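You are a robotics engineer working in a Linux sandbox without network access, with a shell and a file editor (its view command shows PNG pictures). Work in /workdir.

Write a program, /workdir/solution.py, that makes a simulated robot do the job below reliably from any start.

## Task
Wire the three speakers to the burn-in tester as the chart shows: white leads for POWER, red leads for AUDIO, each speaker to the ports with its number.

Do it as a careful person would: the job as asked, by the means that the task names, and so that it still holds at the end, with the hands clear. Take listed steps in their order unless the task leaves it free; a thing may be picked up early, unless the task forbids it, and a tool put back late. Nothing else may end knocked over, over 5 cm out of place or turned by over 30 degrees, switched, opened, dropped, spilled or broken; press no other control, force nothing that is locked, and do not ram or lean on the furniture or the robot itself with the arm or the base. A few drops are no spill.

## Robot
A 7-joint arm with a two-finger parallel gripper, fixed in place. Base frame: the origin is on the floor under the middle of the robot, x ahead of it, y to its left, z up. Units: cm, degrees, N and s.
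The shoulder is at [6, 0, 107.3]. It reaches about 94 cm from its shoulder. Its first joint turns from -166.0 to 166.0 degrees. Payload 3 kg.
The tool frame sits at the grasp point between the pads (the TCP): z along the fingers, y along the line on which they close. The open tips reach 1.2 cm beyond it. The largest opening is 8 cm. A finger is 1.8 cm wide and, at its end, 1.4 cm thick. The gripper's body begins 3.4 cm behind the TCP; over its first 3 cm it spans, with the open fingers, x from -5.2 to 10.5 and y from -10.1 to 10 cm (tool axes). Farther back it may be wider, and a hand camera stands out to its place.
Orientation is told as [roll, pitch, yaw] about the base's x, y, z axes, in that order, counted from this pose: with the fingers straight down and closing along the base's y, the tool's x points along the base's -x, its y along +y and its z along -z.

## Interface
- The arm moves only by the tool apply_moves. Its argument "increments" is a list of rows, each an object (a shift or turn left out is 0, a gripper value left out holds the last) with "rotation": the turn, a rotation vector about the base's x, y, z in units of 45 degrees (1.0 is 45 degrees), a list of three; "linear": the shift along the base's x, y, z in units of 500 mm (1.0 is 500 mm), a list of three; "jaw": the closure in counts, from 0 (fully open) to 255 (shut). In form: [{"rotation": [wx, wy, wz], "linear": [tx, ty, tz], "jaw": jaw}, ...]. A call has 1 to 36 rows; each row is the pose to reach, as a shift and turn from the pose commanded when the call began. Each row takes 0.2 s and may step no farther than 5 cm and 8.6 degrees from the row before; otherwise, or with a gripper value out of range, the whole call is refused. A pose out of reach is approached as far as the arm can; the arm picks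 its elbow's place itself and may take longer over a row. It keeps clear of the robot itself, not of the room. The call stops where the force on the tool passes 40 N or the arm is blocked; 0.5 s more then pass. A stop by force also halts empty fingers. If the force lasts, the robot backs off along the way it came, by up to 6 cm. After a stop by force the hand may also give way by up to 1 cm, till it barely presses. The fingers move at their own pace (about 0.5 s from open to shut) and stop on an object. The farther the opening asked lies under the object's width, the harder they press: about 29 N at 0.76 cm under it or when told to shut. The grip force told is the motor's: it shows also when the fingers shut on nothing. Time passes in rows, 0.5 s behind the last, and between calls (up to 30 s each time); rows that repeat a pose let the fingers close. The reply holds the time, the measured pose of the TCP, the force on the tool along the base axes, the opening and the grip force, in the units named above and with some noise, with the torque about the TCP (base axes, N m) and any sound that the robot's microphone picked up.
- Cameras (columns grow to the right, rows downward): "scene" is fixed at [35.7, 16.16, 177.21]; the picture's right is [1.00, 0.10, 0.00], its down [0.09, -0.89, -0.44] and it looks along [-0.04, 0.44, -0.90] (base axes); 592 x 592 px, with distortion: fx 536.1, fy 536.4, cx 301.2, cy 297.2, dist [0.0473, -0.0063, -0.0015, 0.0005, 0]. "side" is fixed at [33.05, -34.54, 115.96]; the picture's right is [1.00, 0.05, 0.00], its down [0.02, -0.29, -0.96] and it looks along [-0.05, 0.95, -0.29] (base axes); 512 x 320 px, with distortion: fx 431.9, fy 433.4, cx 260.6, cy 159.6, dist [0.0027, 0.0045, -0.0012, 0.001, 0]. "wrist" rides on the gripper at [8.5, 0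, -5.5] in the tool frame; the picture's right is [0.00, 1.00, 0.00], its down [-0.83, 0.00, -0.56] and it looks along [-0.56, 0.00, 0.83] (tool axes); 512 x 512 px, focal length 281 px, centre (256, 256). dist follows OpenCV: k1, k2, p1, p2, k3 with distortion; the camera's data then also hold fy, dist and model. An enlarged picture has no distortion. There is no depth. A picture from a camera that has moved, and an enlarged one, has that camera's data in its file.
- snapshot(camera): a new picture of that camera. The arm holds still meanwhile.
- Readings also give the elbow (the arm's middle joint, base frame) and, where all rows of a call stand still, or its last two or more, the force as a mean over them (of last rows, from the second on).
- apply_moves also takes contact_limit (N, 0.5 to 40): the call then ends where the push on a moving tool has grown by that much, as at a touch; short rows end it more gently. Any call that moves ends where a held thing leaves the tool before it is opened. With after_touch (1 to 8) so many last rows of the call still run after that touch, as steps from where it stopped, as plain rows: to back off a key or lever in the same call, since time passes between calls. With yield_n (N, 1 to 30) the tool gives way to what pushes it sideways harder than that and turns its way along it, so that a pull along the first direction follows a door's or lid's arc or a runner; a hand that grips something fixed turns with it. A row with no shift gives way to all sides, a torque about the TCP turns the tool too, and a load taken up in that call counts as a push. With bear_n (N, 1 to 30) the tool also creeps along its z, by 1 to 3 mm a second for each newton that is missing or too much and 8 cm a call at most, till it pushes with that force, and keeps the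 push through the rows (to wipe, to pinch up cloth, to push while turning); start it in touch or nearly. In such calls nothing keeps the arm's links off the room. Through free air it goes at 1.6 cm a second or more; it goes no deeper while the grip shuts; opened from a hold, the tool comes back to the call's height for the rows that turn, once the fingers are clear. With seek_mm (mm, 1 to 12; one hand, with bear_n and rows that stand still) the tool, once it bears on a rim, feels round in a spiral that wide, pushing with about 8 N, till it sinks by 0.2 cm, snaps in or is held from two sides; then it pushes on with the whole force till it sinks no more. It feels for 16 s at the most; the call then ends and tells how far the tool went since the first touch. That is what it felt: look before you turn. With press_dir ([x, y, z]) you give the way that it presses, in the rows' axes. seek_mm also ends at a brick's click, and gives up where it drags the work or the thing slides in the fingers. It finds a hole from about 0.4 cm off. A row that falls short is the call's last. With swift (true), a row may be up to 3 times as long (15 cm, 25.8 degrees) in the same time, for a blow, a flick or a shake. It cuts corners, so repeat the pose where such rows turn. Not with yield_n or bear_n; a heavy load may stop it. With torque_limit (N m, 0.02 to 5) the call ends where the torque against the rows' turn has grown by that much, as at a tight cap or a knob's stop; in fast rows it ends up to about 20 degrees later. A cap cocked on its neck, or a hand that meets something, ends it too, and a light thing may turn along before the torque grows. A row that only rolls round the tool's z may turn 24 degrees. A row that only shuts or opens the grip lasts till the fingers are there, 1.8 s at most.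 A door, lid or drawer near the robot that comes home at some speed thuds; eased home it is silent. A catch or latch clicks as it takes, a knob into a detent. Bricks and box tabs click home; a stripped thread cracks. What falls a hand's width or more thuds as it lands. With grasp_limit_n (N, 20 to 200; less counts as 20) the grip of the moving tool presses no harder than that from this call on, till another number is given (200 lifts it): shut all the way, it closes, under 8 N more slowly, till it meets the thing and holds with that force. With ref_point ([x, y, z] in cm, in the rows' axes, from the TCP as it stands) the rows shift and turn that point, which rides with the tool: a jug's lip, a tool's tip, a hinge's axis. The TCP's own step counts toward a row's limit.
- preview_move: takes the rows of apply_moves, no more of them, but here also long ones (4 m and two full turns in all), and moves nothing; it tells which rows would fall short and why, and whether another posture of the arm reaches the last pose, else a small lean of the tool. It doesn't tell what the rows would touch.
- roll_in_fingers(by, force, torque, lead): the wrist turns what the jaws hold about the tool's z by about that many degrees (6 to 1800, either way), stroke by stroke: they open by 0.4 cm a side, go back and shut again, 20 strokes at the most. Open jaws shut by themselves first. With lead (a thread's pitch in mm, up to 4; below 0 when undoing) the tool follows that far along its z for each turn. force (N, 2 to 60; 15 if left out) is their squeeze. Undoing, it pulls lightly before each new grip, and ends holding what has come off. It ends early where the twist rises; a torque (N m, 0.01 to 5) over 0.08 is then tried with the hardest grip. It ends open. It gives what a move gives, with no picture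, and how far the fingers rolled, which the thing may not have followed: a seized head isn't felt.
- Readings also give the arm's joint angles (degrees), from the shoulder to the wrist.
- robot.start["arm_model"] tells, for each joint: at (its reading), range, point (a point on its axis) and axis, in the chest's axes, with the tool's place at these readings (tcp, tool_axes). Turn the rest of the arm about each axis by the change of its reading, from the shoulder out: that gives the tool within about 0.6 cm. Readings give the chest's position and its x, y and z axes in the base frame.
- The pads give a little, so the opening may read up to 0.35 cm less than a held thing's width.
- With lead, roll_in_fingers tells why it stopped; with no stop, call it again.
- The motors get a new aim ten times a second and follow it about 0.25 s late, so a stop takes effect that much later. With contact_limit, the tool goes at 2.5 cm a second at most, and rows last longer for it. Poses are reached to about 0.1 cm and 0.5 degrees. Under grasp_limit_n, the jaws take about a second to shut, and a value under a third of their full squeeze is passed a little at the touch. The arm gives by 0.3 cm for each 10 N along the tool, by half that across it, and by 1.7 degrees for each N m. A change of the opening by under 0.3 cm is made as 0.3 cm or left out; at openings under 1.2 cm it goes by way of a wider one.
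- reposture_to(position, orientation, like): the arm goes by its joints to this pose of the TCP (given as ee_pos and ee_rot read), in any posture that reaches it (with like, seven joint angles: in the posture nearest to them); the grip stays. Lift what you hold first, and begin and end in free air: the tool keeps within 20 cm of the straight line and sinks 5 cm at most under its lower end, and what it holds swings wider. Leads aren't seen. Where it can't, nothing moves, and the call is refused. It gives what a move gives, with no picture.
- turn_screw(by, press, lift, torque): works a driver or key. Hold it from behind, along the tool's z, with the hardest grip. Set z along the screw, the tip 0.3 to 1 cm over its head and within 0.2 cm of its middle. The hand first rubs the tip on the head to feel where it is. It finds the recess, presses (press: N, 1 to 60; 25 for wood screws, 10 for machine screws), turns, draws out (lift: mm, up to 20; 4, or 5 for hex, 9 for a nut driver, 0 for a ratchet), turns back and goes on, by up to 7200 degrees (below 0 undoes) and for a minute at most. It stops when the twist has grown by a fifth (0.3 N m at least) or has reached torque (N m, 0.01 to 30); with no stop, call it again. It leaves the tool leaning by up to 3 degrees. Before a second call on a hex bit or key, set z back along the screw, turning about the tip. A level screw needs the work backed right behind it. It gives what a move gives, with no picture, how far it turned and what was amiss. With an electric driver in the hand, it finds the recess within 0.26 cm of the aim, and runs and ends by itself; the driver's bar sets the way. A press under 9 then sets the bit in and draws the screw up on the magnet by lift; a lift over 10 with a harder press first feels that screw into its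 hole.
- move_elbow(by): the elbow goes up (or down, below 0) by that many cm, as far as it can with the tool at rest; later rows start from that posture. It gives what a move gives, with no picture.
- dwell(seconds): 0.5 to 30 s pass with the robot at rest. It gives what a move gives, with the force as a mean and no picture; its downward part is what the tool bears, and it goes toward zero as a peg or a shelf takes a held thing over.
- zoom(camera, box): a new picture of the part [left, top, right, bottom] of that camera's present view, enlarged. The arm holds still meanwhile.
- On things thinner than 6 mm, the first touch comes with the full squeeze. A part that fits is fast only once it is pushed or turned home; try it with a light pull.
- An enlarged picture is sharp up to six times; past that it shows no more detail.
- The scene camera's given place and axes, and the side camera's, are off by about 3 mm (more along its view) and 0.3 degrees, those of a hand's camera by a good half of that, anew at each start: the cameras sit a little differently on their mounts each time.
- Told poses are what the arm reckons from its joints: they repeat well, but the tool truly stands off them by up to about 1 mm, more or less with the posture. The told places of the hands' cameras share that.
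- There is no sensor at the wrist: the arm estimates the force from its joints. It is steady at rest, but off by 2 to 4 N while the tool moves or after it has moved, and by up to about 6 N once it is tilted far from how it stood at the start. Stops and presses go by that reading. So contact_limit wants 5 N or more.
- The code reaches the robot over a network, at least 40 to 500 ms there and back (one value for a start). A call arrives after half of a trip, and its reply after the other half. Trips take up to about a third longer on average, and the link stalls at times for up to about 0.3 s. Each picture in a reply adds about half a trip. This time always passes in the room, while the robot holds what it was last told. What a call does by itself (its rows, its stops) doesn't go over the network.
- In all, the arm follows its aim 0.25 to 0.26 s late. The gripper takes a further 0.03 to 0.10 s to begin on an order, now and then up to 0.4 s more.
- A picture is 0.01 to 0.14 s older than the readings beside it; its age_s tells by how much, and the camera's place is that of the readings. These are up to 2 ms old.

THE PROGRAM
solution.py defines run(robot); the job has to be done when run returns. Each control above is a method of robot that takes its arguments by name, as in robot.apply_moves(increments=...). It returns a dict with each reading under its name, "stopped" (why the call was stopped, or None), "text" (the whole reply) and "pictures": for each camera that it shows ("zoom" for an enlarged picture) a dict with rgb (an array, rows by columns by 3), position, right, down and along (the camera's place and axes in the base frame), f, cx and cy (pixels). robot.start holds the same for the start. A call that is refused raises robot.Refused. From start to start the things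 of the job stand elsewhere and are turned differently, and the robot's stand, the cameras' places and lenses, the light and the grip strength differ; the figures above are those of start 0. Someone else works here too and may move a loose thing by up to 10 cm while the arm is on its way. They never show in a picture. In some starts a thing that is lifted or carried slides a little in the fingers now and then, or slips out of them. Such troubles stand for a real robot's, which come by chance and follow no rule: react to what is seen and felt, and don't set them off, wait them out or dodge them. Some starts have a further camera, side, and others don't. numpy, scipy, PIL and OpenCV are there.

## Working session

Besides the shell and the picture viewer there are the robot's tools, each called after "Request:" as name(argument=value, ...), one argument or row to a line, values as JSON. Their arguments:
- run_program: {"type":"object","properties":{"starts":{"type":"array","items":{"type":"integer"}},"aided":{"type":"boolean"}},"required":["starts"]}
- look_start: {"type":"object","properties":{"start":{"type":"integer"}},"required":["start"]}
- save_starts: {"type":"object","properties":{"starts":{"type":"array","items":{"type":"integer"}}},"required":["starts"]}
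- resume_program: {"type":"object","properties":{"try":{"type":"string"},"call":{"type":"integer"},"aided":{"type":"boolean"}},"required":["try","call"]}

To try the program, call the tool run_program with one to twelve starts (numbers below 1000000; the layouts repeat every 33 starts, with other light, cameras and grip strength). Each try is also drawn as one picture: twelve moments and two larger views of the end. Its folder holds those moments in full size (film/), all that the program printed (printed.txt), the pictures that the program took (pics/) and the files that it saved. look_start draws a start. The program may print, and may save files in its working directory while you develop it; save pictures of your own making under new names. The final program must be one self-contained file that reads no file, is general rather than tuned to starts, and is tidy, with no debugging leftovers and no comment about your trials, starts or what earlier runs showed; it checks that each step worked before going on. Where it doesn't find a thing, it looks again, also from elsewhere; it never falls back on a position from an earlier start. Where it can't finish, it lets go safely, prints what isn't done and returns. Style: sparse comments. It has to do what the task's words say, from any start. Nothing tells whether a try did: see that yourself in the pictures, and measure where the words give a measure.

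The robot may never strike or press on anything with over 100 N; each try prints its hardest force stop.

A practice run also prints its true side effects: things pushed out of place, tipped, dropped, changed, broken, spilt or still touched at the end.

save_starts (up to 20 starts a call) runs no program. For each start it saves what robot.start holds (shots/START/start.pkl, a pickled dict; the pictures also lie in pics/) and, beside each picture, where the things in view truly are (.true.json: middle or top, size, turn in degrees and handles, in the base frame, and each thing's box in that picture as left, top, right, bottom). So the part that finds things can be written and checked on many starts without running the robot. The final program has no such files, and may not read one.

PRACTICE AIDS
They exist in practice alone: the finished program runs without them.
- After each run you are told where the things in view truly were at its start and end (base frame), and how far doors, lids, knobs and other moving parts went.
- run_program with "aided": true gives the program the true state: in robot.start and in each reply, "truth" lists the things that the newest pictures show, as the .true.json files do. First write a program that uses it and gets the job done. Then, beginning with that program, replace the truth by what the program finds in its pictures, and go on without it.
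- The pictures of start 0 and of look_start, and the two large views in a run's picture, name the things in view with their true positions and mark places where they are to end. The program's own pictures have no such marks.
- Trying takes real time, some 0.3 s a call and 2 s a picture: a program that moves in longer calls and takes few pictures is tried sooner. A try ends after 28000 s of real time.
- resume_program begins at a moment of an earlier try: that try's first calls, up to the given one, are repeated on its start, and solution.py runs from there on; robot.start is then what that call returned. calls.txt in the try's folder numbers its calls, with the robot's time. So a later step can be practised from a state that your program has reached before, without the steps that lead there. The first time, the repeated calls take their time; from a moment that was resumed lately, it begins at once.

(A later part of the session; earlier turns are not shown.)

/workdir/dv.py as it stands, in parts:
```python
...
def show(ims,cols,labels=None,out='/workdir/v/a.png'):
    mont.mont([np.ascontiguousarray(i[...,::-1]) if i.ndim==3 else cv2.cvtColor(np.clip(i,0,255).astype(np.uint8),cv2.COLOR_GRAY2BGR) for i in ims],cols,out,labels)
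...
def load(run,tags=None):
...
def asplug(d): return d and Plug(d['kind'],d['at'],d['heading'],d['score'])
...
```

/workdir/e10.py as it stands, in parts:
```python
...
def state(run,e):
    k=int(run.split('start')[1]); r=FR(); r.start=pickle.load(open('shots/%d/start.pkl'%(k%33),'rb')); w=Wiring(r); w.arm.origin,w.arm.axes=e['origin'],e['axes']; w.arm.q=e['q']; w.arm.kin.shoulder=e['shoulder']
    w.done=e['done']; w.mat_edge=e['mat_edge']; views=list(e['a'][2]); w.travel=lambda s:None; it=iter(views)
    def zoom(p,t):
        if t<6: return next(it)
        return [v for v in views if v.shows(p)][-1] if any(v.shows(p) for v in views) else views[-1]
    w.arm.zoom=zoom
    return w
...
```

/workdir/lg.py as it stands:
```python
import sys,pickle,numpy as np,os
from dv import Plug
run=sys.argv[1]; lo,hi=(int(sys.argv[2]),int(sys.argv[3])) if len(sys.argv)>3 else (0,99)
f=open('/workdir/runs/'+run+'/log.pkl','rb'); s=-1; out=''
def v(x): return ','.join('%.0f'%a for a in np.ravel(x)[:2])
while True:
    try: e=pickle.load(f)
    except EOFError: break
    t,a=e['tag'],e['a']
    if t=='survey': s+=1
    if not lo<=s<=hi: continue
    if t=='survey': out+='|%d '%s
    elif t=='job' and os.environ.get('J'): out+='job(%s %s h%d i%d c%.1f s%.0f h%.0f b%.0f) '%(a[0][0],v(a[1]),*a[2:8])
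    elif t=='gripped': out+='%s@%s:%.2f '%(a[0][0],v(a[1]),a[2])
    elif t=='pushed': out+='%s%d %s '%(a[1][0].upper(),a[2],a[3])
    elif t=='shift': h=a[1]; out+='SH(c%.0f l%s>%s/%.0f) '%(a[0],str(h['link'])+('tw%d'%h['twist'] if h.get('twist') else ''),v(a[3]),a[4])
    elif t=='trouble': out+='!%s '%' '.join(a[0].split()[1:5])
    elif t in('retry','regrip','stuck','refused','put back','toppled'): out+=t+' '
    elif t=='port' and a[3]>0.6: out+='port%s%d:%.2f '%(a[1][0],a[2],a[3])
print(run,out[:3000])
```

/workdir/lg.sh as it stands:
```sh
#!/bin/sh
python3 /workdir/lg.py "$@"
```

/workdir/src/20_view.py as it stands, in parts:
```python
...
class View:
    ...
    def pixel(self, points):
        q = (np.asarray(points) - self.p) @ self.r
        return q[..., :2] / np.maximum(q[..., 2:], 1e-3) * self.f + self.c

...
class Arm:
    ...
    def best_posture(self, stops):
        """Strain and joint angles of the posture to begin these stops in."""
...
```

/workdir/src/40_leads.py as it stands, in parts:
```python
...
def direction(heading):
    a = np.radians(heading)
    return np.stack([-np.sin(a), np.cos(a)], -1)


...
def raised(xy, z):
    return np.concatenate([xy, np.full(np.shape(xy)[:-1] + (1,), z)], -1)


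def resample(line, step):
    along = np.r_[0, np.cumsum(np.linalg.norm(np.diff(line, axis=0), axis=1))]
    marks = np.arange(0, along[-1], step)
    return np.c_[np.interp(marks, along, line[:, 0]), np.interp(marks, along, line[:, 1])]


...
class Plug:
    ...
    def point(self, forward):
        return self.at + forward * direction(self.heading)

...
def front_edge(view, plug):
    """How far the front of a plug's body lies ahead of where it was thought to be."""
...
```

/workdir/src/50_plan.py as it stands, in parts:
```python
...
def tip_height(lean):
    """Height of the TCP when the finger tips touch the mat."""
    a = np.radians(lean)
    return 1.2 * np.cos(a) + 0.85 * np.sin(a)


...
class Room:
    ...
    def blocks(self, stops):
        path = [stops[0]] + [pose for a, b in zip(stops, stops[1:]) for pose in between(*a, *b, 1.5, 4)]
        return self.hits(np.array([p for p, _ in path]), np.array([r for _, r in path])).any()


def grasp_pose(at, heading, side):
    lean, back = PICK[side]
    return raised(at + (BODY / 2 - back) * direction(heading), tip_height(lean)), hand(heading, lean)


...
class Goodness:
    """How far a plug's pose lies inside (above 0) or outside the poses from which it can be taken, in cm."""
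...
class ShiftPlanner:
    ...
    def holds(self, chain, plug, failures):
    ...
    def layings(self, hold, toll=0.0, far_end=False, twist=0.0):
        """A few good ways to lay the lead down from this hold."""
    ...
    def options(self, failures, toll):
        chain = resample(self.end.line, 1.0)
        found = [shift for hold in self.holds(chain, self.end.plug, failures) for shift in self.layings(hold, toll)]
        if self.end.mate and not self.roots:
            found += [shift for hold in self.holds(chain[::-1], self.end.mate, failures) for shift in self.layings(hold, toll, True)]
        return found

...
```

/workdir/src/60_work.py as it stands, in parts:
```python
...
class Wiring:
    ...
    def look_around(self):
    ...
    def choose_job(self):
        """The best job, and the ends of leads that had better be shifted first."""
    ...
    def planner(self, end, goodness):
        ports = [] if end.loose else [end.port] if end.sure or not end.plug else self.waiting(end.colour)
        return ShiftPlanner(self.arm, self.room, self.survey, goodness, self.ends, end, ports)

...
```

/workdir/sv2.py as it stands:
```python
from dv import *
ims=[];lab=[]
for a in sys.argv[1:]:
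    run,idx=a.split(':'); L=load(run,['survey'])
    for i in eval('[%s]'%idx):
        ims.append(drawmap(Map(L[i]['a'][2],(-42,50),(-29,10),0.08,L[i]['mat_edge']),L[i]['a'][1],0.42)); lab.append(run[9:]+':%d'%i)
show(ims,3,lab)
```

Request:
run_program(
  starts=[105,111,112,118,107,117,115,129,124,109,127,120],
)

```text
start 105: the program ran to its end; ended at 569 s after 434 calls; force stops 0; side effects: none; picture: runs/030_start105/film.png
truly, at the start (base frame, cm): white power lead middle [41.6, 23.3, 74.2]; wide white plug middle [41.6, 38.4, 74.4], turned 0.0 degrees; slim white plug middle [41.7, 8.2, 74.4], turned -180.0 degrees; red audio lead middle [49.0, -19.1, 74.2]; red plug middle [46.1, -3.9, 74.5], turned 11.0 degrees; red plug middle [51.8, -34.2, 74.5], turned -169.0 degrees; white power lead middle [55.4, 18.2, 74.4]; wide white plug middle [46.0, 29.8, 74.5], turned 47.0 degrees; slim white plug middle [62.0, 4.8, 74.4], turned -160.0 degrees; red audio lead middle [58.5, -4.4, 74.4]; red plug middle [62.7, 10.2, 74.6], turned -26.0 degrees; red plug middle [57.8, -19.7, 74.5], turned -176.0 degrees; white power lead middle [55.0, 26.9, 74.2]; wide white plug middle [58.0, 41.8, 74.4], turned -11.0 degrees; slim white plug middle [52.4, 12.2, 74.4], turned 171.0 degrees; red audio lead middle [53.1, -11.4, 74.2]
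truly, at the end (base frame, cm): white power lead middle [55.0, 22.2, 79.4]; wide white plug middle [63.1, 22.1, 77.0], turned -90.0 degrees; slim white plug middle [63.0, 22.1, 83.8], turned -90.0 degrees; red audio lead middle [55.5, 5.6, 79.7]; red plug middle [63.3, 0.5, 77.0], turned -90.0 degrees; red plug middle [63.4, 7.1, 83.8], turned -90.0 degrees; white power lead middle [55.1, 13.3, 79.4]; wide white plug middle [63.0, 17.5, 77.1], turned -88.0 degrees; slim white plug middle [62.9, 10.9, 83.8], turned -90.0 degrees; red audio lead middle [57.1, 13.9, 78.8]; red plug middle [63.3, 18.3, 83.8], turned -90.0 degrees; red plug middle [63.4, 5.1, 77.0], turned -91.0 degrees; white power lead middle [56.9, 4.5, 78.6]; wide white plug middle [63.1, 12.9, 77.0], turned -90.0 degrees; slim white plug middle [63.0, -0.3, 83.8], turned -90.0 degrees; red audio lead middle [54.9, -4.5, 79.9]
DONE 12

start 111: the program ran to its end; ended at 599 s after 438 calls; force stops 0; side effects: none; picture: runs/030_start111/film.png
truly, at the start (base frame, cm): white power lead middle [6.4, 46.0, 74.2]; wide white plug middle [-3.4, 57.5, 74.4], turned 40.0 degrees; slim white plug middle [16.1, 34.5, 74.4], turned -140.0 degrees; red audio lead middle [30.9, 24.3, 74.2]; red plug middle [19.8, 35.0, 74.5], turned 46.0 degrees; red plug middle [42.0, 13.7, 74.5], turned -134.0 degrees; white power lead middle [15.8, 56.9, 74.2]; wide white plug middle [4.0, 66.4, 74.4], turned 47.0 degrees; slim white plug middle [28.5, 49.1, 74.4], turned -117.0 degrees; red audio lead middle [33.2, 41.3, 74.2]; red plug middle [19.9, 49.0, 74.5], turned 58.0 degrees; red plug middle [46.4, 33.4, 74.5], turned -121.0 degrees; white power lead middle [5.6, 55.0, 74.2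]; wide white plug middle [-5.7, 65.1, 74.4], turned 48.0 degrees; slim white plug middle [16.7, 45.0, 74.4], turned -132.0 degrees; red audio lead middle [34.4, 31.6, 74.2]
truly, at the end (base frame, cm): white power lead middle [30.0, 43.2, 78.5]; wide white plug middle [28.5, 53.6, 77.0], turned -41.0 degrees; slim white plug middle [37.6, 44.2, 83.8], turned -44.0 degrees; red audio lead middle [28.3, 42.9, 79.6]; red plug middle [37.4, 45.2, 77.0], turned -45.0 degrees; red plug middle [32.7, 49.8, 83.8], turned -45.0 degrees; white power lead middle [23.1, 48.2, 79.8]; wide white plug middle [25.2, 57.0, 77.0], turned -44.0 degrees; slim white plug middle [29.7, 52.3, 83.9], turned -47.0 degrees; red audio lead middle [35.5, 35.4, 78.9]; red plug middle [40.6, 41.9, 83.8], turned -44.0 degrees; red plug middle [40.6, 41.9, 77.0], turned -45.0 degrees; white power lead middle [16.2, 54.5, 79.4]; wide white plug middle [21.9, 60.3, 77.0], turned -45.0 degrees; slim white plug middle [21.9, 60.2, 83.8], turned -45.0 degrees; red audio lead middle [23.4, 49.3, 78.7]
DONE 12

start 112: the program ran to its end; ended at 685 s after 424 calls; force stops 0; side effects: none; picture: runs/030_start112/film.png
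truly, at the start (base frame, cm): white power lead middle [1.9, 48.6, 74.2]; wide white plug middle [-8.9, 59.1, 74.4], turned 46.0 degrees; slim white plug middle [12.7, 38.0, 74.4], turned -134.0 degrees; red audio lead middle [39.3, 29.2, 74.3]; red plug middle [30.5, 41.8, 74.5], turned 28.0 degrees; red plug middle [49.0, 17.3, 74.5], turned -144.0 degrees; white power lead middle [4.0, 55.5, 74.2]; wide white plug middle [-6.8, 66.1, 74.4], turned 45.0 degrees; slim white plug middle [14.6, 44.8, 74.4], turned -135.0 degrees; red audio lead middle [25.0, 32.1, 74.2]; red plug middle [13.4, 42.2, 74.5], turned 49.0 degrees; red plug middle [36.6, 22.0, 74.5], turned -131.0 degrees; white power lead middle [11.7, 63.7, 74.2]; wide white plug middle [4.7, 77.1, 74.4], turned 27.0 degrees; slim white plug middle [18.5, 50.3, 74.4], turned -153.0 degrees; red audio lead middle [32.2, 41.0, 74.6]
truly, at the end (base frame, cm): white power lead middle [19.3, 51.8, 79.8]; wide white plug middle [21.7, 60.5, 77.0], turned -43.0 degrees; slim white plug middle [26.2, 55.8, 83.8], turned -47.0 degrees; red audio lead middle [30.6, 40.0, 79.8]; red plug middle [37.1, 45.4, 83.8], turned -46.0 degrees; red plug middle [37.0, 45.4, 77.0], turned 134.0 degrees; white power lead middle [12.7, 57.9, 79.1]; wide white plug middle [18.4, 63.7, 76.9], turned -42.0 degrees; slim white plug middle [18.2, 63.6, 83.8], turned -44.0 degrees; red audio lead middle [24.7, 46.6, 79.7]; red plug middle [33.9, 48.7, 77.0], turned -45.0 degrees; red plug middle [29.2, 53.4, 83.8], turned -45.0 degrees; white power lead middle [26.5, 46.8, 78.6]; wide white plug middle [24.9, 57.2, 77.0], turned -43.0 degrees; slim white plug middle [34.1, 47.8, 83.8], turned -45.0 degrees; red audio lead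 middle [20.0, 53.1, 78.5]
DONE 12

start 118: the program ran to its end; ended at 643 s after 446 calls; force stops 0; side effects: none; picture: runs/030_start118/film.png
truly, at the start (base frame, cm): white power lead middle [10.1, 48.1, 74.2]; wide white plug middle [-0.9, 58.5, 74.4], turned 47.0 degrees; slim white plug middle [21.0, 37.8, 74.4], turned -133.0 degrees; red audio lead middle [48.1, 21.7, 74.4]; red plug middle [34.8, 29.4, 74.6], turned 58.0 degrees; red plug middle [61.7, 14.4, 74.5], turned -119.0 degrees; white power lead middle [28.8, 52.3, 74.2]; wide white plug middle [17.4, 62.4, 74.4], turned 49.0 degrees; slim white plug middle [40.0, 42.4, 74.4], turned -132.0 degrees; red audio lead middle [40.8, 24.4, 74.2]; red plug middle [30.6, 36.0, 74.5], turned 41.0 degrees; red plug middle [50.9, 12.8, 74.5], turned -139.0 degrees; white power lead middle [17.8, 58.1, 74.2]; wide white plug middle [10.1, 71.2, 74.4], turned 30.0 degrees; slim white plug middle [25.4, 45.2, 74.4], turned -150.0 degrees; red audio lead middle [45.6, 42.5, 74.3]
truly, at the end (base frame, cm): white power lead middle [37.0, 43.3, 78.7]; wide white plug middle [35.5, 53.7, 76.9], turned -43.0 degrees; slim white plug middle [44.7, 44.3, 83.8], turned -44.0 degrees; red audio lead middle [35.3, 43.1, 79.4]; red plug middle [39.8, 49.8, 83.8], turned -45.0 degrees; red plug middle [44.4, 45.1, 77.0], turned -45.0 degrees; white power lead middle [23.1, 55.0, 78.9]; wide white plug middle [29.0, 60.3, 77.0], turned -44.0 degrees; slim white plug middle [28.9, 60.2, 83.8], turned -45.0 degrees; red audio lead middle [30.6, 48.9, 78.5]; red plug middle [31.9, 57.8, 83.8], turned -45.0 degrees; red plug middle [41.2, 48.4, 77.0], turned -46.0 degrees; white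 power lead middle [30.1, 48.2, 79.6]; wide white plug middle [32.3, 57.0, 77.0], turned -44.0 degrees; slim white plug middle [36.8, 52.2, 83.8], turned -47.0 degrees; red audio lead middle [42.3, 35.4, 79.5]
DONE 12

start 107: the program ran to its end; ended at 638 s after 456 calls; force stops 0; side effects: none; picture: runs/030_start107/film.png
truly, at the start (base frame, cm): white power lead middle [37.8, 46.6, 74.2]; wide white plug middle [38.7, 61.8, 74.4], turned -3.0 degrees; slim white plug middle [36.9, 31.6, 74.4], turned 177.0 degrees; red audio lead middle [40.7, 2.7, 74.2]; red plug middle [39.4, 18.0, 74.5], turned 5.0 degrees; red plug middle [41.9, -12.7, 74.5], turned -175.0 degrees; white power lead middle [42.6, 49.2, 74.2]; wide white plug middle [42.5, 64.3, 74.4], turned 0.0 degrees; slim white plug middle [42.6, 34.2, 74.4], turned -180.0 degrees; red audio lead middle [52.9, 21.6, 74.2]; red plug middle [55.9, 36.7, 74.5], turned -12.0 degrees; red plug middle [49.9, 6.5, 74.5], turned 169.0 degrees; white power lead middle [51.7, 44.2, 74.2]; wide white plug middle [50.1, 59.2, 74.4], turned 8.0 degrees; slim white plug middle [52.1, 29.2, 74.4], turned -180.0 degrees; red audio lead middle [48.8, 10.1, 74.2]
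truly, at the end (base frame, cm): white power lead middle [51.8, 24.5, 78.5]; wide white plug middle [58.1, 32.9, 76.9], turned -88.0 degrees; slim white plug middle [58.0, 19.7, 83.8], turned -89.0 degrees; red audio lead middle [50.5, 25.6, 79.6]; red plug middle [58.4, 20.5, 77.0], turned -90.0 degrees; red plug middle [58.3, 27.1, 83.8], turned -90.0 degrees; white power lead middle [50.3, 33.0, 79.2]; wide white plug middle [58.0, 37.5, 76.9], turned -87.0 degrees; slim white plug middle [58.0, 30.9, 83.8], turned -90.0 degrees; red audio lead middle [50.4, 15.4, 78.8]; red plug middle [58.3, 15.9, 83.8], turned 90.0 degrees; red plug middle [58.2, 15.9, 77.0], turned 90.0 degrees; white power lead middle [50.0, 42.0, 79.1]; wide white plug middle [58.0, 42.0, 77.0], turned -87.0 degrees; slim white plug middle [58.0, 42.1, 83.8], turned -90.0 degrees; red audio lead middle [51.9, 33.9, 78.9]
DONE 12

start 117: the program ran to its end; ended at 240 s after 187 calls; force stops 0; side effects: none; picture: runs/030_start117/film.png
truly, at the start (base frame, cm): white power lead middle [18.0, 41.6, 74.2]; wide white plug middle [2.9, 42.8, 74.4], turned 86.0 degrees; slim white plug middle [33.0, 40.5, 74.4], turned -94.0 degrees; red audio lead middle [57.8, 41.8, 74.2]; red plug middle [42.4, 42.1, 74.5], turned 89.0 degrees; red plug middle [73.2, 41.4, 74.5], turned -91.0 degrees; white power lead middle [15.9, 47.3, 74.2]; wide white plug middle [0.7, 47.0, 74.4], turned 91.0 degrees; slim white plug middle [30.9, 47.6, 74.4], turned -89.0 degrees; red audio lead middle [42.9, 54.2, 74.2]; red plug middle [27.6, 52.6, 74.5], turned 96.0 degrees; red plug middle [58.2, 55.7, 74.5], turned -84.0 degrees; white power lead middle [21.1, 56.2, 74.2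]; wide white plug middle [6.2, 53.1, 74.4], turned 102.0 degrees; slim white plug middle [35.8, 59.3, 74.4], turned -78.0 degrees; red audio lead middle [43.1, 62.1, 74.2]
truly, at the end (base frame, cm): white power lead middle [22.7, 50.5, 74.9]; wide white plug middle [27.6, 63.0, 76.9], turned 1.0 degrees; slim white plug middle [10.3, 45.5, 74.4], turned 84.0 degrees; red audio lead middle [51.2, 51.2, 75.0]; red plug middle [44.5, 63.4, 77.0], turned 1.0 degrees; red plug middle [64.5, 47.1, 74.5], turned -81.0 degrees; white power lead middle [16.4, 52.1, 75.0]; wide white plug middle [22.8, 63.1, 77.0], turned -2.0 degrees; slim white plug middle [3.4, 50.7, 74.4], turned 69.0 degrees; red audio lead middle [55.8, 52.6, 75.1]; red plug middle [49.1, 63.4, 77.0], turned 0.0 degrees; red plug middle [67.6, 54.7, 74.5], turned -42.0 degrees; white power lead middle [26.9, 50.2, 74.9]; wide white plug middle [32.1, 63.1, 76.9], turned 0.0 degrees; slim white plug middle [15.1, 42.3, 74.4], turned 104.0 degrees; red audio lead middle [43.1, 62.1, 74.2]
DONE 5

start 115: the program ran to its end; ended at 609 s after 489 calls; force stops 1, the hardest at 40 N; side effects: none; picture: runs/030_start115/film.png
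truly, at the start (base frame, cm): white power lead middle [4.4, 61.5, 74.2]; wide white plug middle [-5.8, 72.7, 74.4], turned 42.0 degrees; slim white plug middle [14.4, 50.3, 74.4], turned -138.0 degrees; red audio lead middle [35.2, 35.3, 74.2]; red plug middle [23.7, 45.4, 74.5], turned 49.0 degrees; red plug middle [46.8, 25.1, 74.5], turned -131.0 degrees; white power lead middle [7.5, 66.1, 74.2]; wide white plug middle [-3.2, 76.8, 74.4], turned 45.0 degrees; slim white plug middle [18.1, 55.4, 74.4], turned -135.0 degrees; red audio lead middle [33.4, 56.6, 74.2]; red plug middle [23.0, 67.9, 74.5], turned 43.0 degrees; red plug middle [43.8, 45.2, 74.5], turned -138.0 degrees; white power lead middle [21.0, 65.3, 74.4]; wide white plug middle [7.1, 71.3, 74.4], turned 66.0 degrees; slim white plug middle [34.7, 59.2, 74.5], turned -115.0 degrees; red audio lead middle [39.1, 45.8, 74.2]
truly, at the end (base frame, cm): white power lead middle [29.8, 57.5, 78.8]; wide white plug middle [28.5, 67.9, 77.0], turned -44.0 degrees; slim white plug middle [37.7, 58.4, 83.8], turned -45.0 degrees; red audio lead middle [28.2, 57.3, 80.0]; red plug middle [37.3, 59.3, 77.0], turned -45.0 degrees; red plug middle [32.7, 64.0, 83.8], turned -45.0 degrees; white power lead middle [22.7, 62.5, 79.7]; wide white plug middle [25.2, 71.1, 76.9], turned -42.0 degrees; slim white plug middle [29.6, 66.5, 83.8], turned -50.0 degrees; red audio lead middle [35.1, 49.6, 79.4]; red plug middle [40.6, 56.0, 83.8], turned -45.0 degrees; red plug middle [40.6, 56.0, 77.0], turned -45.0 degrees; white power lead middle [16.1, 68.7, 78.9]; wide white plug middle [21.9, 74.4, 76.9], turned -45.0 degrees; slim white plug middle [21.8, 74.2, 83.7], turned -45.0 degrees; red audio lead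 middle [23.5, 63.4, 78.5]
DONE 12

start 129: the program ran to its end; ended at 806 s after 498 calls; force stops 0; side effects: none; picture: runs/030_start129/film.png
truly, at the start (base frame, cm): white power lead middle [11.1, 49.7, 74.2]; wide white plug middle [0.1, 60.1, 74.4], turned 47.0 degrees; slim white plug middle [22.1, 39.4, 74.4], turned -133.0 degrees; red audio lead middle [40.8, 23.6, 74.2]; red plug middle [29.5, 34.1, 74.5], turned 47.0 degrees; red plug middle [52.1, 13.1, 74.5], turned -133.0 degrees; white power lead middle [21.2, 59.3, 74.2]; wide white plug middle [8.9, 68.1, 74.4], turned 54.0 degrees; slim white plug middle [33.4, 50.5, 74.4], turned -126.0 degrees; red audio lead middle [47.7, 24.8, 74.2]; red plug middle [36.7, 35.6, 74.5], turned 43.0 degrees; red plug middle [59.0, 14.3, 74.5], turned -132.0 degrees; white power lead middle [16.1, 55.0, 74.2]; wide white plug middle [5.2, 65.5, 74.4], turned 46.0 degrees; slim white plug middle [26.9, 44.6, 74.4], turned -134.0 degrees; red audio lead middle [41.4, 34.3, 74.3]
truly, at the end (base frame, cm): white power lead middle [35.9, 43.5, 79.2]; wide white plug middle [35.5, 53.7, 77.0], turned -43.0 degrees; slim white plug middle [44.7, 44.3, 83.8], turned -44.0 degrees; red audio lead middle [35.4, 42.7, 79.7]; red plug middle [39.7, 49.7, 83.8], turned -45.0 degrees; red plug middle [44.4, 45.1, 77.0], turned -45.0 degrees; white power lead middle [27.5, 53.1, 80.1]; wide white plug middle [29.0, 60.1, 77.0], turned -41.0 degrees; slim white plug middle [29.0, 60.0, 83.7], turned -40.0 degrees; red audio lead middle [41.8, 35.7, 79.7]; red plug middle [47.7, 41.9, 77.0], turned -45.0 degrees; red plug middle [47.7, 41.9, 83.8], turned -45.0 degrees; white power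 lead middle [29.3, 49.9, 78.5]; wide white plug middle [32.3, 57.0, 77.0], turned -44.0 degrees; slim white plug middle [36.8, 52.2, 84.0], turned -45.0 degrees; red audio lead middle [30.5, 48.4, 79.1]
DONE 12

start 124: the program ran to its end; ended at 662 s after 490 calls; force stops 0; side effects: none; picture: runs/030_start124/film.png
truly, at the start (base frame, cm): white power lead middle [8.1, 42.8, 74.2]; wide white plug middle [-2.8, 53.2, 74.4], turned 46.0 degrees; slim white plug middle [19.0, 32.4, 74.4], turned -134.0 degrees; red audio lead middle [43.7, 20.2, 74.3]; red plug middle [30.2, 27.6, 74.5], turned 59.0 degrees; red plug middle [57.2, 12.7, 74.5], turned -119.0 degrees; white power lead middle [9.7, 49.2, 74.2]; slim white plug middle [20.4, 38.7, 74.4], turned -134.0 degrees; red audio lead middle [32.9, 35.0, 74.7]; red plug middle [30.1, 50.2, 74.5], turned -170.0 degrees; red plug middle [35.1, 19.8, 74.5], turned 3.0 degrees; white power lead middle [21.8, 50.8, 74.2]; slim white plug middle [34.0, 42.5, 74.4], turned -116.0 degrees; red audio lead middle [37.6, 31.5, 74.3]; red plug middle [25.7, 41.3, 74.5], turned 48.0 degrees; red plug middle [49.6, 21.9, 74.5], turned -130.0 degrees
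truly, at the end (base frame, cm): white power lead middle [26.4, 45.1, 78.3]; wide white plug middle [28.7, 53.5, 76.9], turned -45.0 degrees; slim white plug middle [33.3, 48.7, 83.8], turned -45.0 degrees; red audio lead middle [27.9, 43.8, 79.7]; red plug middle [37.6, 44.8, 77.0], turned -45.0 degrees; red plug middle [28.4, 54.2, 83.8], turned -45.0 degrees; white power lead middle [19.7, 51.0, 79.2]; wide white plug middle [25.5, 56.7, 77.0], turned -44.0 degrees; slim white plug middle [25.3, 56.6, 83.8], turned -45.0 degrees; red audio lead middle [31.9, 39.2, 80.1]; red plug middle [36.2, 46.2, 83.8], turned -45.0 degrees; red plug middle [40.8, 41.6, 77.0], turned -45.0 degrees; white power lead middle [33.0, 39.7, 79.0]; wide white plug middle [32.0, 50.1, 77.0], turned -43.0 degrees; slim white plug middle [41.2, 40.7, 83.8], turned -44.0 degrees; red audio lead middle [38.5, 32.1, 79.8]
DONE 12

start 109: the program ran to its end; ended at 692 s after 435 calls; force stops 0; side effects: none; picture: runs/030_start109/film.png
truly, at the start (base frame, cm): white power lead middle [50.7, -7.6, 74.2]; wide white plug middle [61.1, 3.3, 74.4], turned -44.0 degrees; slim white plug middle [40.3, -18.5, 74.4], turned 136.0 degrees; red audio lead middle [29.6, -37.5, 74.3]; red plug middle [39.0, -25.4, 74.5], turned -36.0 degrees; red plug middle [18.0, -47.4, 74.5], turned 121.0 degrees; white power lead middle [56.2, -26.0, 74.2]; wide white plug middle [65.4, -14.0, 74.4], turned -37.0 degrees; slim white plug middle [47.0, -37.9, 74.4], turned 143.0 degrees; red audio lead middle [42.0, -37.6, 74.2]; red plug middle [52.1, -26.0, 74.5], turned -41.0 degrees; red plug middle [31.9, -49.2, 74.5], turned 139.0 degrees; white power lead middle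 [69.0, -22.5, 74.2]; wide white plug middle [82.3, -15.2, 74.4], turned -61.0 degrees; slim white plug middle [56.0, -30.0, 74.4], turned 120.0 degrees; red audio lead middle [33.6, -33.6, 74.4]
truly, at the end (base frame, cm): white power lead middle [46.8, -33.5, 78.9]; wide white plug middle [57.2, -32.0, 77.0], turned -133.0 degrees; slim white plug middle [47.9, -41.3, 83.8], turned -135.0 degrees; red audio lead middle [52.7, -27.1, 78.7]; red plug middle [51.9, -37.6, 77.0], turned -135.0 degrees; red plug middle [61.3, -28.4, 83.8], turned -135.0 degrees; white power lead middle [58.1, -19.7, 79.2]; wide white plug middle [63.8, -25.5, 77.0], turned -134.0 degrees; slim white plug middle [63.7, -25.3, 83.8], turned -135.0 degrees; red audio lead middle [39.1, -38.6, 79.2]; red plug middle [45.4, -44.1, 83.7], turned -135.0 degrees; red plug middle [45.5, -44.2, 77.0], turned -135.0 degrees; white power lead middle [51.9, -26.2, 78.9]; wide white plug middle [60.4, -28.7, 76.9], turned -133.0 degrees; slim white plug middle [55.7, -33.3, 83.8], turned -134.0 degrees; red audio lead middle [46.9, -31.7, 80.0]
DONE 12

start 127: the program ran to its end; ended at 766 s after 532 calls; force stops 0; side effects: none; picture: runs/030_start127/film.png
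truly, at the start (base frame, cm): white power lead middle [41.1, 49.7, 74.2]; wide white plug middle [41.0, 64.8, 74.4], turned 0.0 degrees; slim white plug middle [41.1, 34.7, 74.4], turned -180.0 degrees; red audio lead middle [54.4, 21.5, 74.5]; red plug middle [53.0, 36.9, 74.5], turned -175.0 degrees; red plug middle [55.8, 6.1, 74.5], turned 2.0 degrees; white power lead middle [54.9, 44.8, 74.4]; wide white plug middle [47.1, 57.8, 74.4], turned 24.0 degrees; slim white plug middle [63.0, 32.2, 74.4], turned -150.0 degrees; red audio lead middle [46.7, 15.2, 74.2]; red plug middle [44.9, 30.5, 74.5], turned 7.0 degrees; red plug middle [48.5, -0.1, 74.5], turned -173.0 degrees; white power lead middle [57.7, 37.6, 74.2]; wide white plug middle [56.4, 52.6, 74.4], turned 6.0 degrees; slim white plug middle [59.4, 22.7, 74.4], turned -167.0 degrees; red audio lead middle [54.0, 13.4, 74.3]
truly, at the end (base frame, cm): white power lead middle [55.3, 35.6, 79.1]; wide white plug middle [63.1, 37.5, 77.0], turned -90.0 degrees; slim white plug middle [62.9, 30.9, 83.7], turned -91.0 degrees; red audio lead middle [55.5, 17.7, 79.3]; red plug middle [63.3, 15.9, 83.8], turned 90.0 degrees; red plug middle [63.4, 15.9, 77.0], turned 90.0 degrees; white power lead middle [56.9, 24.4, 78.8]; wide white plug middle [63.1, 32.9, 77.0], turned -89.0 degrees; slim white plug middle [62.9, 19.7, 83.9], turned -89.0 degrees; red audio lead middle [55.2, 22.5, 79.7]; red plug middle [63.2, 20.5, 77.0], turned -90.0 degrees; red plug middle [63.4, 27.1, 83.8], turned -90.0 degrees; white power lead middle [55.5, 40.3, 78.8]; wide white plug middle [63.1, 42.0, 77.0], turned -88.0 degrees; slim white plug middle [62.9, 42.1, 83.8], turned -90.0 degrees; red audio lead middle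 [56.6, 33.4, 78.4]
DONE 12

start 120: the program ran to its end; ended at 729 s after 488 calls; force stops 0; side effects: none; picture: runs/030_start120/film.png
truly, at the start (base frame, cm): white power lead middle [7.7, 51.2, 74.2]; wide white plug middle [-2.3, 62.6, 74.4], turned 41.0 degrees; slim white plug middle [17.5, 39.8, 74.4], turned -139.0 degrees; red audio lead middle [32.1, 32.9, 74.3]; red plug middle [21.1, 43.7, 74.5], turned 46.0 degrees; red plug middle [42.7, 21.8, 74.5], turned -136.0 degrees; white power lead middle [24.0, 58.3, 74.4]; wide white plug middle [13.6, 69.2, 74.4], turned 49.0 degrees; slim white plug middle [33.3, 46.5, 74.4], turned -142.0 degrees; red audio lead middle [32.0, 46.2, 74.8]; red plug middle [20.9, 37.1, 74.5], turned -33.0 degrees; red plug middle [45.6, 45.2, 74.5], turned 59.0 degrees; white power lead middle [19.9, 60.3, 74.2]; wide white plug middle [6.7, 67.7, 74.4], turned 60.0 degrees; slim white plug middle [33.0, 52.9, 74.4], turned -120.0 degrees; red audio lead middle [36.5, 46.9, 74.4]
truly, at the end (base frame, cm): white power lead middle [16.5, 61.3, 79.5]; wide white plug middle [22.0, 67.3, 77.0], turned -44.0 degrees; slim white plug middle [21.8, 67.2, 83.8], turned -45.0 degrees; red audio lead middle [28.3, 50.1, 79.7]; red plug middle [37.4, 52.3, 77.0], turned -45.0 degrees; red plug middle [32.7, 56.9, 83.8], turned -45.0 degrees; white power lead middle [21.6, 57.1, 78.5]; wide white plug middle [25.2, 64.0, 77.0], turned -43.0 degrees; slim white plug middle [29.6, 59.4, 83.8], turned -52.0 degrees; red audio lead middle [35.4, 42.7, 79.1]; red plug middle [40.6, 49.0, 77.0], turned 135.0 degrees; red plug middle [40.6, 49.0, 83.8], turned 135.0 degrees; white power lead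 middle [30.0, 50.3, 78.8]; wide white plug middle [28.5, 60.8, 77.0], turned -42.0 degrees; slim white plug middle [37.7, 51.4, 83.8], turned -44.0 degrees; red audio lead middle [23.5, 55.5, 79.0]
DONE 12
```

```bash
cd /workdir; J=1 ./lg.sh 030_start117 4 9; cat > lgs.sh <<'E'
#!/bin/sh
for d in /workdir/runs/$1_start*; do ./lg.sh $(basename $d) | sed -E 's/\|[0-9]+ [rws]@[-0-9,]+:[0-9.]+ ([TS][0-9]) home /\1 /g; s/c@[-0-9,]+:[0-9.]+ //g'; done
E
chmod +x lgs.sh; ./lgs.sh 030; python3 sv2.py 030_start117:4,5,6 030_start129:8,12,-1
```

```text
030_start117 |4 job(w -30,-11 h99 i2 c0.0 s9 h3 b6) job(r 22,-1 h-87 i3 c0.0 sinf h0 b3) job(r -7,-3 h90 i3 c0.2 sinf h0 b3) w@-29,-11:1.50 T2 home |5 job(r 22,-1 h-87 i3 c0.0 sinf h0 b6) job(r -8,-3 h91 i3 c0.2 sinf h0 b6) |6 job(r 22,-1 h-87 i3 c0.0 sinf h0 b6) job(r -8,-3 h91 i3 c0.2 sinf h0 b6) stuck 
030_start105 T5 T4 |2 w@-28,-23:1.52 retry T0 home T3 |4 SH(c8 l4>-12,-19/90) T1 T2 S3 S2 S4 S0 S1 S5 
030_start107 T0 T1 |2 SH(c9 l10>-2,-17/90) T5 T2 T4 |6 SH(c7 l0>0,-17/105) T3 |8 SH(c5 l0>27,-10/-82) S3 S2 S0 S1 S5 S4 
030_start109 |0 SH(c1 l0>-20,-15/90) T0 |2 SH(c5 l0>-12,-19/105) T1 T2 T5 T4 T3 S2 S3 S4 S0 S1 S5 
030_start111 |0 SH(c3 l0>30,-9/-90) T5 T4 T3 T0 T1 T2 S0 S1 S3 |10 s@-19,-23:1.13 retry retry S2 home S5 S4 
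030_start112 T0 T1 |2 SH(c7 l6>18,-15/90) T5 T4 T2 T3 S2 S1 S0 S4 S5 S3 
030_start115 T0 |1 SH(c1 l0>30,-15/-90) T5 T1 T2 |5 r@37,-19:0.45 !fingers did not close T4 |7 r@33,-10:0.45 !fingers did not close |8 r@33,-10:0.45 !fingers did not close |9 SH(c10 l5>30,-9/-75) |10 r@29,-10:0.45 !fingers did not close T3 S2 S1 S0 S5 S4 S3 
030_start117 T5 T4 T0 T1 T2 |5 |6 stuck 
030_start118 |0 SH(c4 l5>-12,-19/105) T0 T1 |3 SH(c7 l4>30,-9/-90) T5 T2 |6 SH(c7 l4>28,-9/-75) T4 T3 S2 S0 S1 S5 S4 S3 
030_start120 T0 |1 SH(c2 l0>-5,-17/105) T5 |3 SH(c4 l0>-10,-17/105) T1 T4 T3 T2 S2 |9 s@-26,-17:1.33 !plug does not lie |10 SH(c37 l0tw-60>-27,-11/68) S0 S1 S5 S4 S3 
030_start124 T0 T1 T5 T2 |4 SH(c4 l0>30,-9/-75) |5 r@29,-9:0.86 !arm did not get T4 T3 S0 S1 S2 |11 refused refused refused refused refused r@20,-22:0.86 S3 home |12 SH(c3 l0>29,-11/-54) |13 SH(c1 l0>29,-11/-54) S5 S4 
030_start127 |0 SH(c8 l0>-18,-19/105) T0 |2 w@-34,-23:1.50 retry retry T1 home |3 SH(c3 l0>30,-9/-75) T5 T4 |6 w@-28,-17:1.50 retry T2 home |7 SH(c8 l0>30,-9/-75) T3 S2 S3 S5 S4 |13 SH(c12 l0>-31,-19/96) S0 S1 
030_start129 T0 T1 T5 T4 T3 |5 SH(c4 l4>-5,-19/105) |6 w@-5,-19:0.84 !plug does not lie |7 SH(c1 l0tw-60>-8,-19/90) |8 SH(c3 l4>-5,-19/105) |9 w@-5,-19:0.90 !plug does not lie |10 SH(c0 l0tw60>-8,-19/105) T2 S0 S2 |14 s@-26,-16:1.18 retry S1 home S5 S4 S3 
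```

View /workdir/v/a.png

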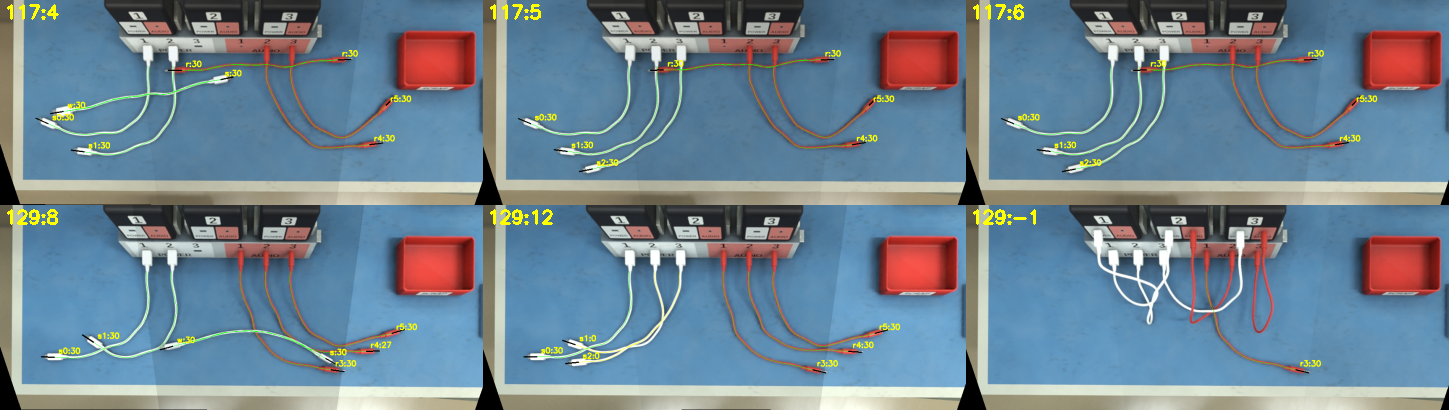

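```bash
cd /workdir; cat > t13.py <<'E'
from e10 import *
L=load('030_start117',['survey'])
for i in (0,5):
    w=state('030_start117',L[i]); w.look_around(); job,aw=w.choose_job(); print(i,job and job.end.plug.at,[e.plug.at.round() for e in aw])
    g=Goodness(w.arm,w.room,w.survey,w.side)
    for e in [e for e in w.ends if e.colour=='red' and e.plug.at[1]>-4 and e.port is None]:
        pl=w.planner(e,g); hs=list(pl.holds(resample(e.line,1.0),e.plug,[])); print(e.plug.at.round(1),[(h.link,round(h.cost),round(h.course),h.flip,h.lean,len(pl.layings(h))) for h in hs])
        for s in sorted(pl.options([],0),key=lambda s:s.cost)[:3]: print('  ',round(s.cost),s.hold.link,w.room.blocks(s.stops),w.arm.best_posture(s.stops)[0])
L=load('030_start115',['close','gripped'])
ims=[];lab=[]
for a,b in zip(L,L[1:]):
    if a['tag']=='close' and b['tag']=='gripped' and b['a'][0]=='red':
        v=a['a'][0]; im=v.rgb.copy(); p=asplug(a['a'][2]); q=asplug(a['a'][3][0])
        for pt,c in ((raised(p.at,0.5),(0,255,0)),(raised(q.at,0.5),(255,255,0)),(raised(b['p'][:2],0.5),(255,255,255))): cv2.circle(im,tuple(v.pixel(pt).astype(int).tolist()),4,c,-1)
        ims.append(cv2.resize(im[60:460,106:406],None,fx=.8,fy=.8)); lab.append('%.2f'%b['width'])
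show(ims[:7],7,lab)
E
python3 t13.py; grep -n -B3 -A3 "trouble" runs/030_start124/log.txt | cut -c1-160 | head -12; grep -n "force" runs/030_start115/log.txt | cut -c1-200
```

```text
0 [ -8.13 -11.75] [array([22., -1.]), array([-8., -3.])]
[22.4 -1.3] []
[-7.9 -3.3] []
5 None [array([22., -1.]), array([-8., -3.])]
[22.3 -1.4] []
[-7.6 -3.3] []
124-123 t243 gripped red [29.04 -9.13  1.37] 0.86
125-124 t249 held red tester
126-125 t249 inhand red -0.01 None
127:126 t253 trouble the arm did not get where it was sent None
128-127 t264 survey s0@[-33. -14.]:30 s2@[-20. -21.]:30 s1@[-26. -18.]:30 r@[ 29. -17.]:30 r@[ 11. -18.]:30 r5@[ 33. -13.]:30 r@[  2. -10.]:30 r@[ 40. -10.]:30
129-128 t264 crossing [ 12.06 -17.91] -0.59
130-129 t264 crossing [ 20.66 -15.08] 0.00
116:115 t214 trouble the fingers did not close on the plug stopped in row 1: the force on the tool passed its limit at 40 N (the readings are from after the stop); the commanded pose is now the measur
```

View /workdir/v/a.png

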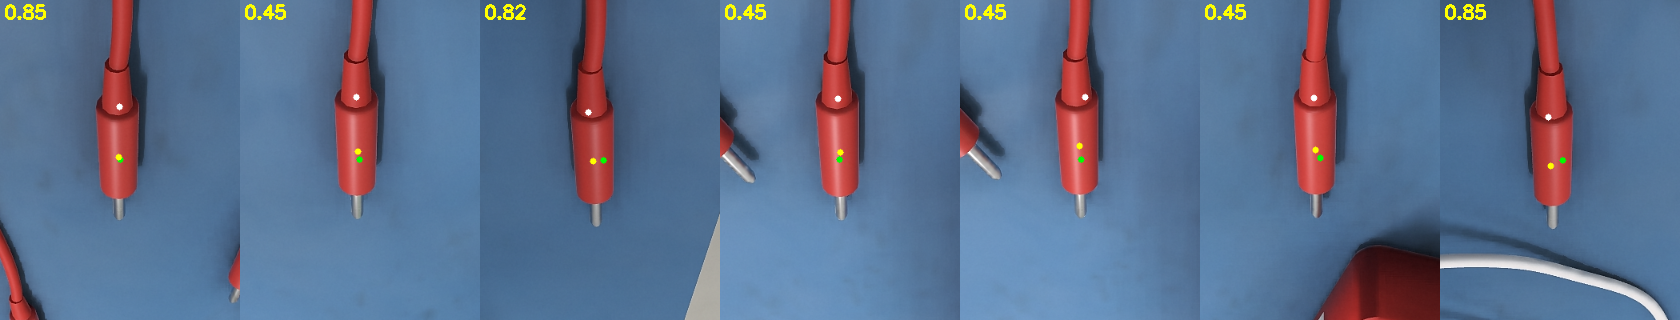

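```bash
cd /workdir; grep -h gripped runs/030_start115/log.txt | cut -c1-80; python3 - <<'E'
from dv import *
print(tip_height(32),tip_height(20))
import collections
R=collections.defaultdict(list)
for run in glob.glob('runs/030_*')+glob.glob('runs/017_*'):
    for e in load(run,['gripped']):
        if e['a'][0]=='red': R[round(np.degrees(np.arccos(-e['r'][2,2]))/12)].append((e['p'][2],e['width']))
for k,v in R.items(): print(k,sorted((round(float(a),2),b) for a,b in v))
E
sed -n '/^1[0-9][0-9] /p' runs/030_start115/calls.txt | sed -n '60,85p' | cut -c1-150 | head -5; ls runs/030_start115/pics | wc -l
```

```text
13 t30 gripped wide [-20.21 -13.31   1.41] 1.48
37 t72 gripped cable [22.73 -6.36  1.09] 0.82
48 t99 gripped red [ 28.56 -14.92   1.42] 0.85
72 t138 gripped wide [-31.29 -17.18   1.42] 1.48
93 t176 gripped wide [-30.21 -21.85   1.41] 1.50
114 t214 gripped red [ 37.46 -18.53   1.64] 0.45
123 t234 gripped red [ 10.36 -20.01   1.36] 0.82
146 t276 gripped red [ 32.64 -10.42   1.54] 0.45
154 t295 gripped red [ 32.72 -10.43   1.53] 0.45
162 t319 gripped cable [29.53 -9.98  1.04] 0.25
169 t347 gripped red [ 28.51 -10.02   1.65] 0.45
177 t366 gripped red [  1.42 -13.05   1.4 ] 0.85
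202 t408 gripped slim [-17.86 -21.93   1.36] 1.15
221 t441 gripped slim [-24.98 -18.31   1.31] 1.15
239 t474 gripped slim [-31.29 -12.76   1.32] 1.15
256 t507 gripped red [ 31.83 -14.37   1.35] 0.85
278 t545 gripped red [ 26.33 -17.73   1.29] 0.85
299 t583 gripped red [ 20.04 -21.47   1.39] 0.85
1.4680890899859351 1.4183482667699083
3 [(1.3, 0.85), (1.3, 0.86), (1.32, 0.84), (1.34, 0.85), (1.35, 0.82), (1.35, 0.86), (1.36, 0.82), (1.37, 0.84), (1.37, 0.86), (1.37, 0.86), (1.38, 0.83), (1.38, 0.84), (1.38, 0.87), (1.39, 0.82), (1.39, 0.86), (1.4, 0.84), (1.4, 0.85), (1.4, 0.85), (1.4, 0.86), (1.4, 0.86), (1.4, 0.86), (1.41, 0.82), (1.41, 0.85), (1.41, 0.85), (1.42, 0.85), (1.42, 0.85), (1.42, 0.86), (1.43, 0.83), (1.43, 0.83), (1.43, 0.85), (1.43, 0.86), (1.43, 0.89), (1.44, 0.83), (1.44, 0.83), (1.44, 0.84), (1.44, 0.86), (1.44, 0.88), (1.45, 0.85), (1.45, 0.87), (1.45, 0.89), (1.46, 0.86), (1.46, 0.86), (1.47, 0.83), (1.47, 0.84), (1.47, 0.86), (1.48, 0.81), (1.48, 0.87), (1.48, 0.87), (1.5, 0.87), (1.5, 0.87), (1.51, 0.86), (1.51, 0.87), (1.53, 0.45), (1.54, 0.45), (1.58, 0.86), (1.64, 0.45), (1.65, 0.45), (1.71, 0.86)]
2 [(1.25, 0.86), (1.27, 0.88), (1.28, 0.86), (1.28, 0.88), (1.29, 0.85), (1.29, 0.86), (1.29, 0.86), (1.3, 0.86), (1.3, 0.89), (1.3, 0.89), (1.31, 0.83), (1.31, 0.88), (1.31, 0.88), (1.31, 0.88), (1.31, 0.88), (1.32, 0.85), (1.32, 0.88), (1.33, 0.9), (1.34, 0.84), (1.34, 0.86), (1.34, 0.87), (1.34, 0.89), (1.34, 0.9), (1.35, 0.85), (1.35, 0.85), (1.36, 0.85), (1.36, 0.87), (1.37, 0.81), (1.37, 0.85), (1.37, 0.86), (1.37, 0.86), (1.37, 0.88), (1.38, 0.86), (1.38, 0.88), (1.38, 0.89), (1.39, 0.83), (1.39, 0.85), (1.39, 0.87), (1.4, 0.85), (1.4, 0.86), (1.4, 0.86), (1.4, 0.87), (1.4, 0.87), (1.4, 0.87), (1.41, 0.87), (1.42, 0.87), (1.43, 0.86), (1.43, 0.86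), (1.43, 0.88), (1.44, 0.87), (1.45, 0.87)]
159 212.1 s apply_moves
160 213.1 s apply_moves
161 214.0 s apply_moves
162 215.1 s apply_moves
163 216.5 s apply_moves
260
```

```bash
cd /workdir; cat > t14.py <<'E'
from dv import *
for run in ('030_start115','030_start124'):
  L=load(run,['close','gripped'])
  for a,b in zip(L,L[1:]):
    if a['tag']=='close' and b['tag']=='gripped' and b['a'][0]=='red':
        v=a['a'][0]; q=asplug(a['a'][3][0]); fe=front_edge(v,q); lean=np.degrees(np.arccos(-b['r'][2,2])); side='tester' if lean>26 else 'speaker'
        p,r=grasp_pose(q.point(fe+0.05),q.heading,side); d=b['p']-p
        print(side,'w%.2f fe %.2f'%(b['width'],fe),'fwd %.2f left %.2f up %.2f lean %.1f'%(d[:2]@direction(q.heading),d[:2]@direction(q.heading+90),d[2],lean),round(q.heading),b['q'].round())
ys=[]
for run in glob.glob('runs/030_*'):
    L=load(run,['push','pushed'])
    for a,b in zip(L,L[1:]):
        if b['tag']=='pushed' and b['a'][3]=='home' and b['a'][1]=='tester': ys.append((b['a'][0],round(float(a['p'][1]),2),round(float(a['a'][1][1]))))
for k in ('red','wide'): print(k,sorted(y[1:] for y in ys if y[0]==k))
E
python3 t14.py
```

```text
tester w0.85 fe -0.44 fwd 0.03 left 0.01 up -0.05 lean 32.0 -90 [-74. -49. 132. 131.  12.  25. 100.]
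tester w0.45 fe -0.34 fwd -0.14 left -0.03 up 0.17 lean 31.3 -87 [-84. -44. 132. 141.  -1.  11.  99.]
tester w0.82 fe -0.34 fwd -0.06 left -0.06 up -0.11 lean 31.7 94 [-19.  76.  60. 133. -75.  32. -44.]
tester w0.45 fe -0.34 fwd -0.11 left -0.01 up 0.07 lean 32.2 -96 [-82. -53. 132. 121.  12.  30. 100.]
tester w0.45 fe -0.22 fwd -0.09 left 0.14 up 0.06 lean 32.1 -97 [-82. -53. 132. 121.  13.  31. 100.]
tester w0.45 fe -0.34 fwd -0.09 left -0.02 up 0.18 lean 31.6 -71 [-80. -49. 135. 128.   4.  14.  89.]
tester w0.85 fe -0.44 fwd 0.02 left -0.01 up -0.07 lean 31.8 95 [  1.  75.  60. 117. -62.  30. -46.]
speaker w0.85 fe -0.40 fwd 0.01 left 0.03 up -0.07 lean 19.9 -75 [ 82.  37. -34. 136.  -0.  10.  85.]
speaker w0.85 fe -0.12 fwd -0.03 left -0.05 up -0.13 lean 19.9 -84 [ 92.  35. -36. 139.   0.  15. 100.]
speaker w0.85 fe -0.40 fwd -0.03 left -0.02 up -0.03 lean 19.8 -85 [-67. -38. 137. 142.  22.  18.  93.]
tester w0.86 fe -0.28 fwd 0.04 left 0.01 up 0.00 lean 31.8 93 [-29.  79.  62. 137. -78.  38. -46.]
tester w0.86 fe -0.52 fwd 0.03 left -0.00 up -0.10 lean 32.4 -75 [-96. -46. 130. 142. -24.  -4. 101.]
tester w0.86 fe -0.34 fwd 0.01 left -0.01 up -0.08 lean 32.2 25 [ -26.   66.   59.  141. -139.   33.   72.]
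tester w0.86 fe -0.36 fwd -0.04 left -0.03 up -0.17 lean 32.0 105 [ 126.  -81. -116.  143.  -72.   56.  -77.]
speaker w0.86 fe -0.14 fwd -0.00 left -0.07 up -0.17 lean 20.0 -98 [-87. -29. 137. 161.   7.   3.  99.]
speaker w0.88 fe -0.40 fwd 0.06 left 0.05 up -0.15 lean 20.1 -48 [ -47.   57.   62.  140. -114.   50.  104.]
speaker w0.86 fe -0.20 fwd 0.02 left -0.02 up -0.08 lean 20.1 -118 [-99. -33. 137. 152.  18.  12.  97.]
red [(-2.72, -7), (-2.66, -11), (-2.63, -13), (-2.61, -16), (-2.58, -10), (-2.57, -14), (-2.57, -12), (-2.54, -16), (-2.53, -12), (-2.52, -10), (-2.49, -17), (-2.49, -15), (-2.47, -17), (-2.47, -15), (-2.46, -12), (-2.44, -17), (-2.44, -14), (-2.44, -14), (-2.43, -17), (-2.41, -17), (-2.4, -15), (-2.39, -21), (-2.39, -12), (-2.39, -8), (-2.38, -10), (-2.37, -15), (-2.37, -12), (-2.35, -12), (-2.32, -17), (-2.31, -8), (-2.29, -18), (-2.27, -10), (-2.22, -9), (-2.19, -12), (-2.19, -11)]
wide [(-2.71, -9), (-2.69, -9), (-2.63, -11), (-2.63, -9), (-2.62, -8), (-2.6, -11), (-2.59, -10), (-2.59, -10), (-2.59, -9), (-2.59, -9), (-2.58, -9), (-2.57, -11), (-2.56, -15), (-2.55, -11), (-2.55, -9), (-2.54, -10), (-2.53, -10), (-2.53, -9), (-2.53, -8), (-2.53, -8), (-2.51, -12), (-2.5, -7), (-2.47, -10), (-2.46, -9), (-2.44, -13), (-2.42, -15), (-2.42, -8), (-2.41, -10), (-2.41, -10), (-2.41, -9), (-2.38, -11), (-2.37, -13), (-2.37, -11), (-2.35, -12), (-2.33, -9), (-2.32, -13)]
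```

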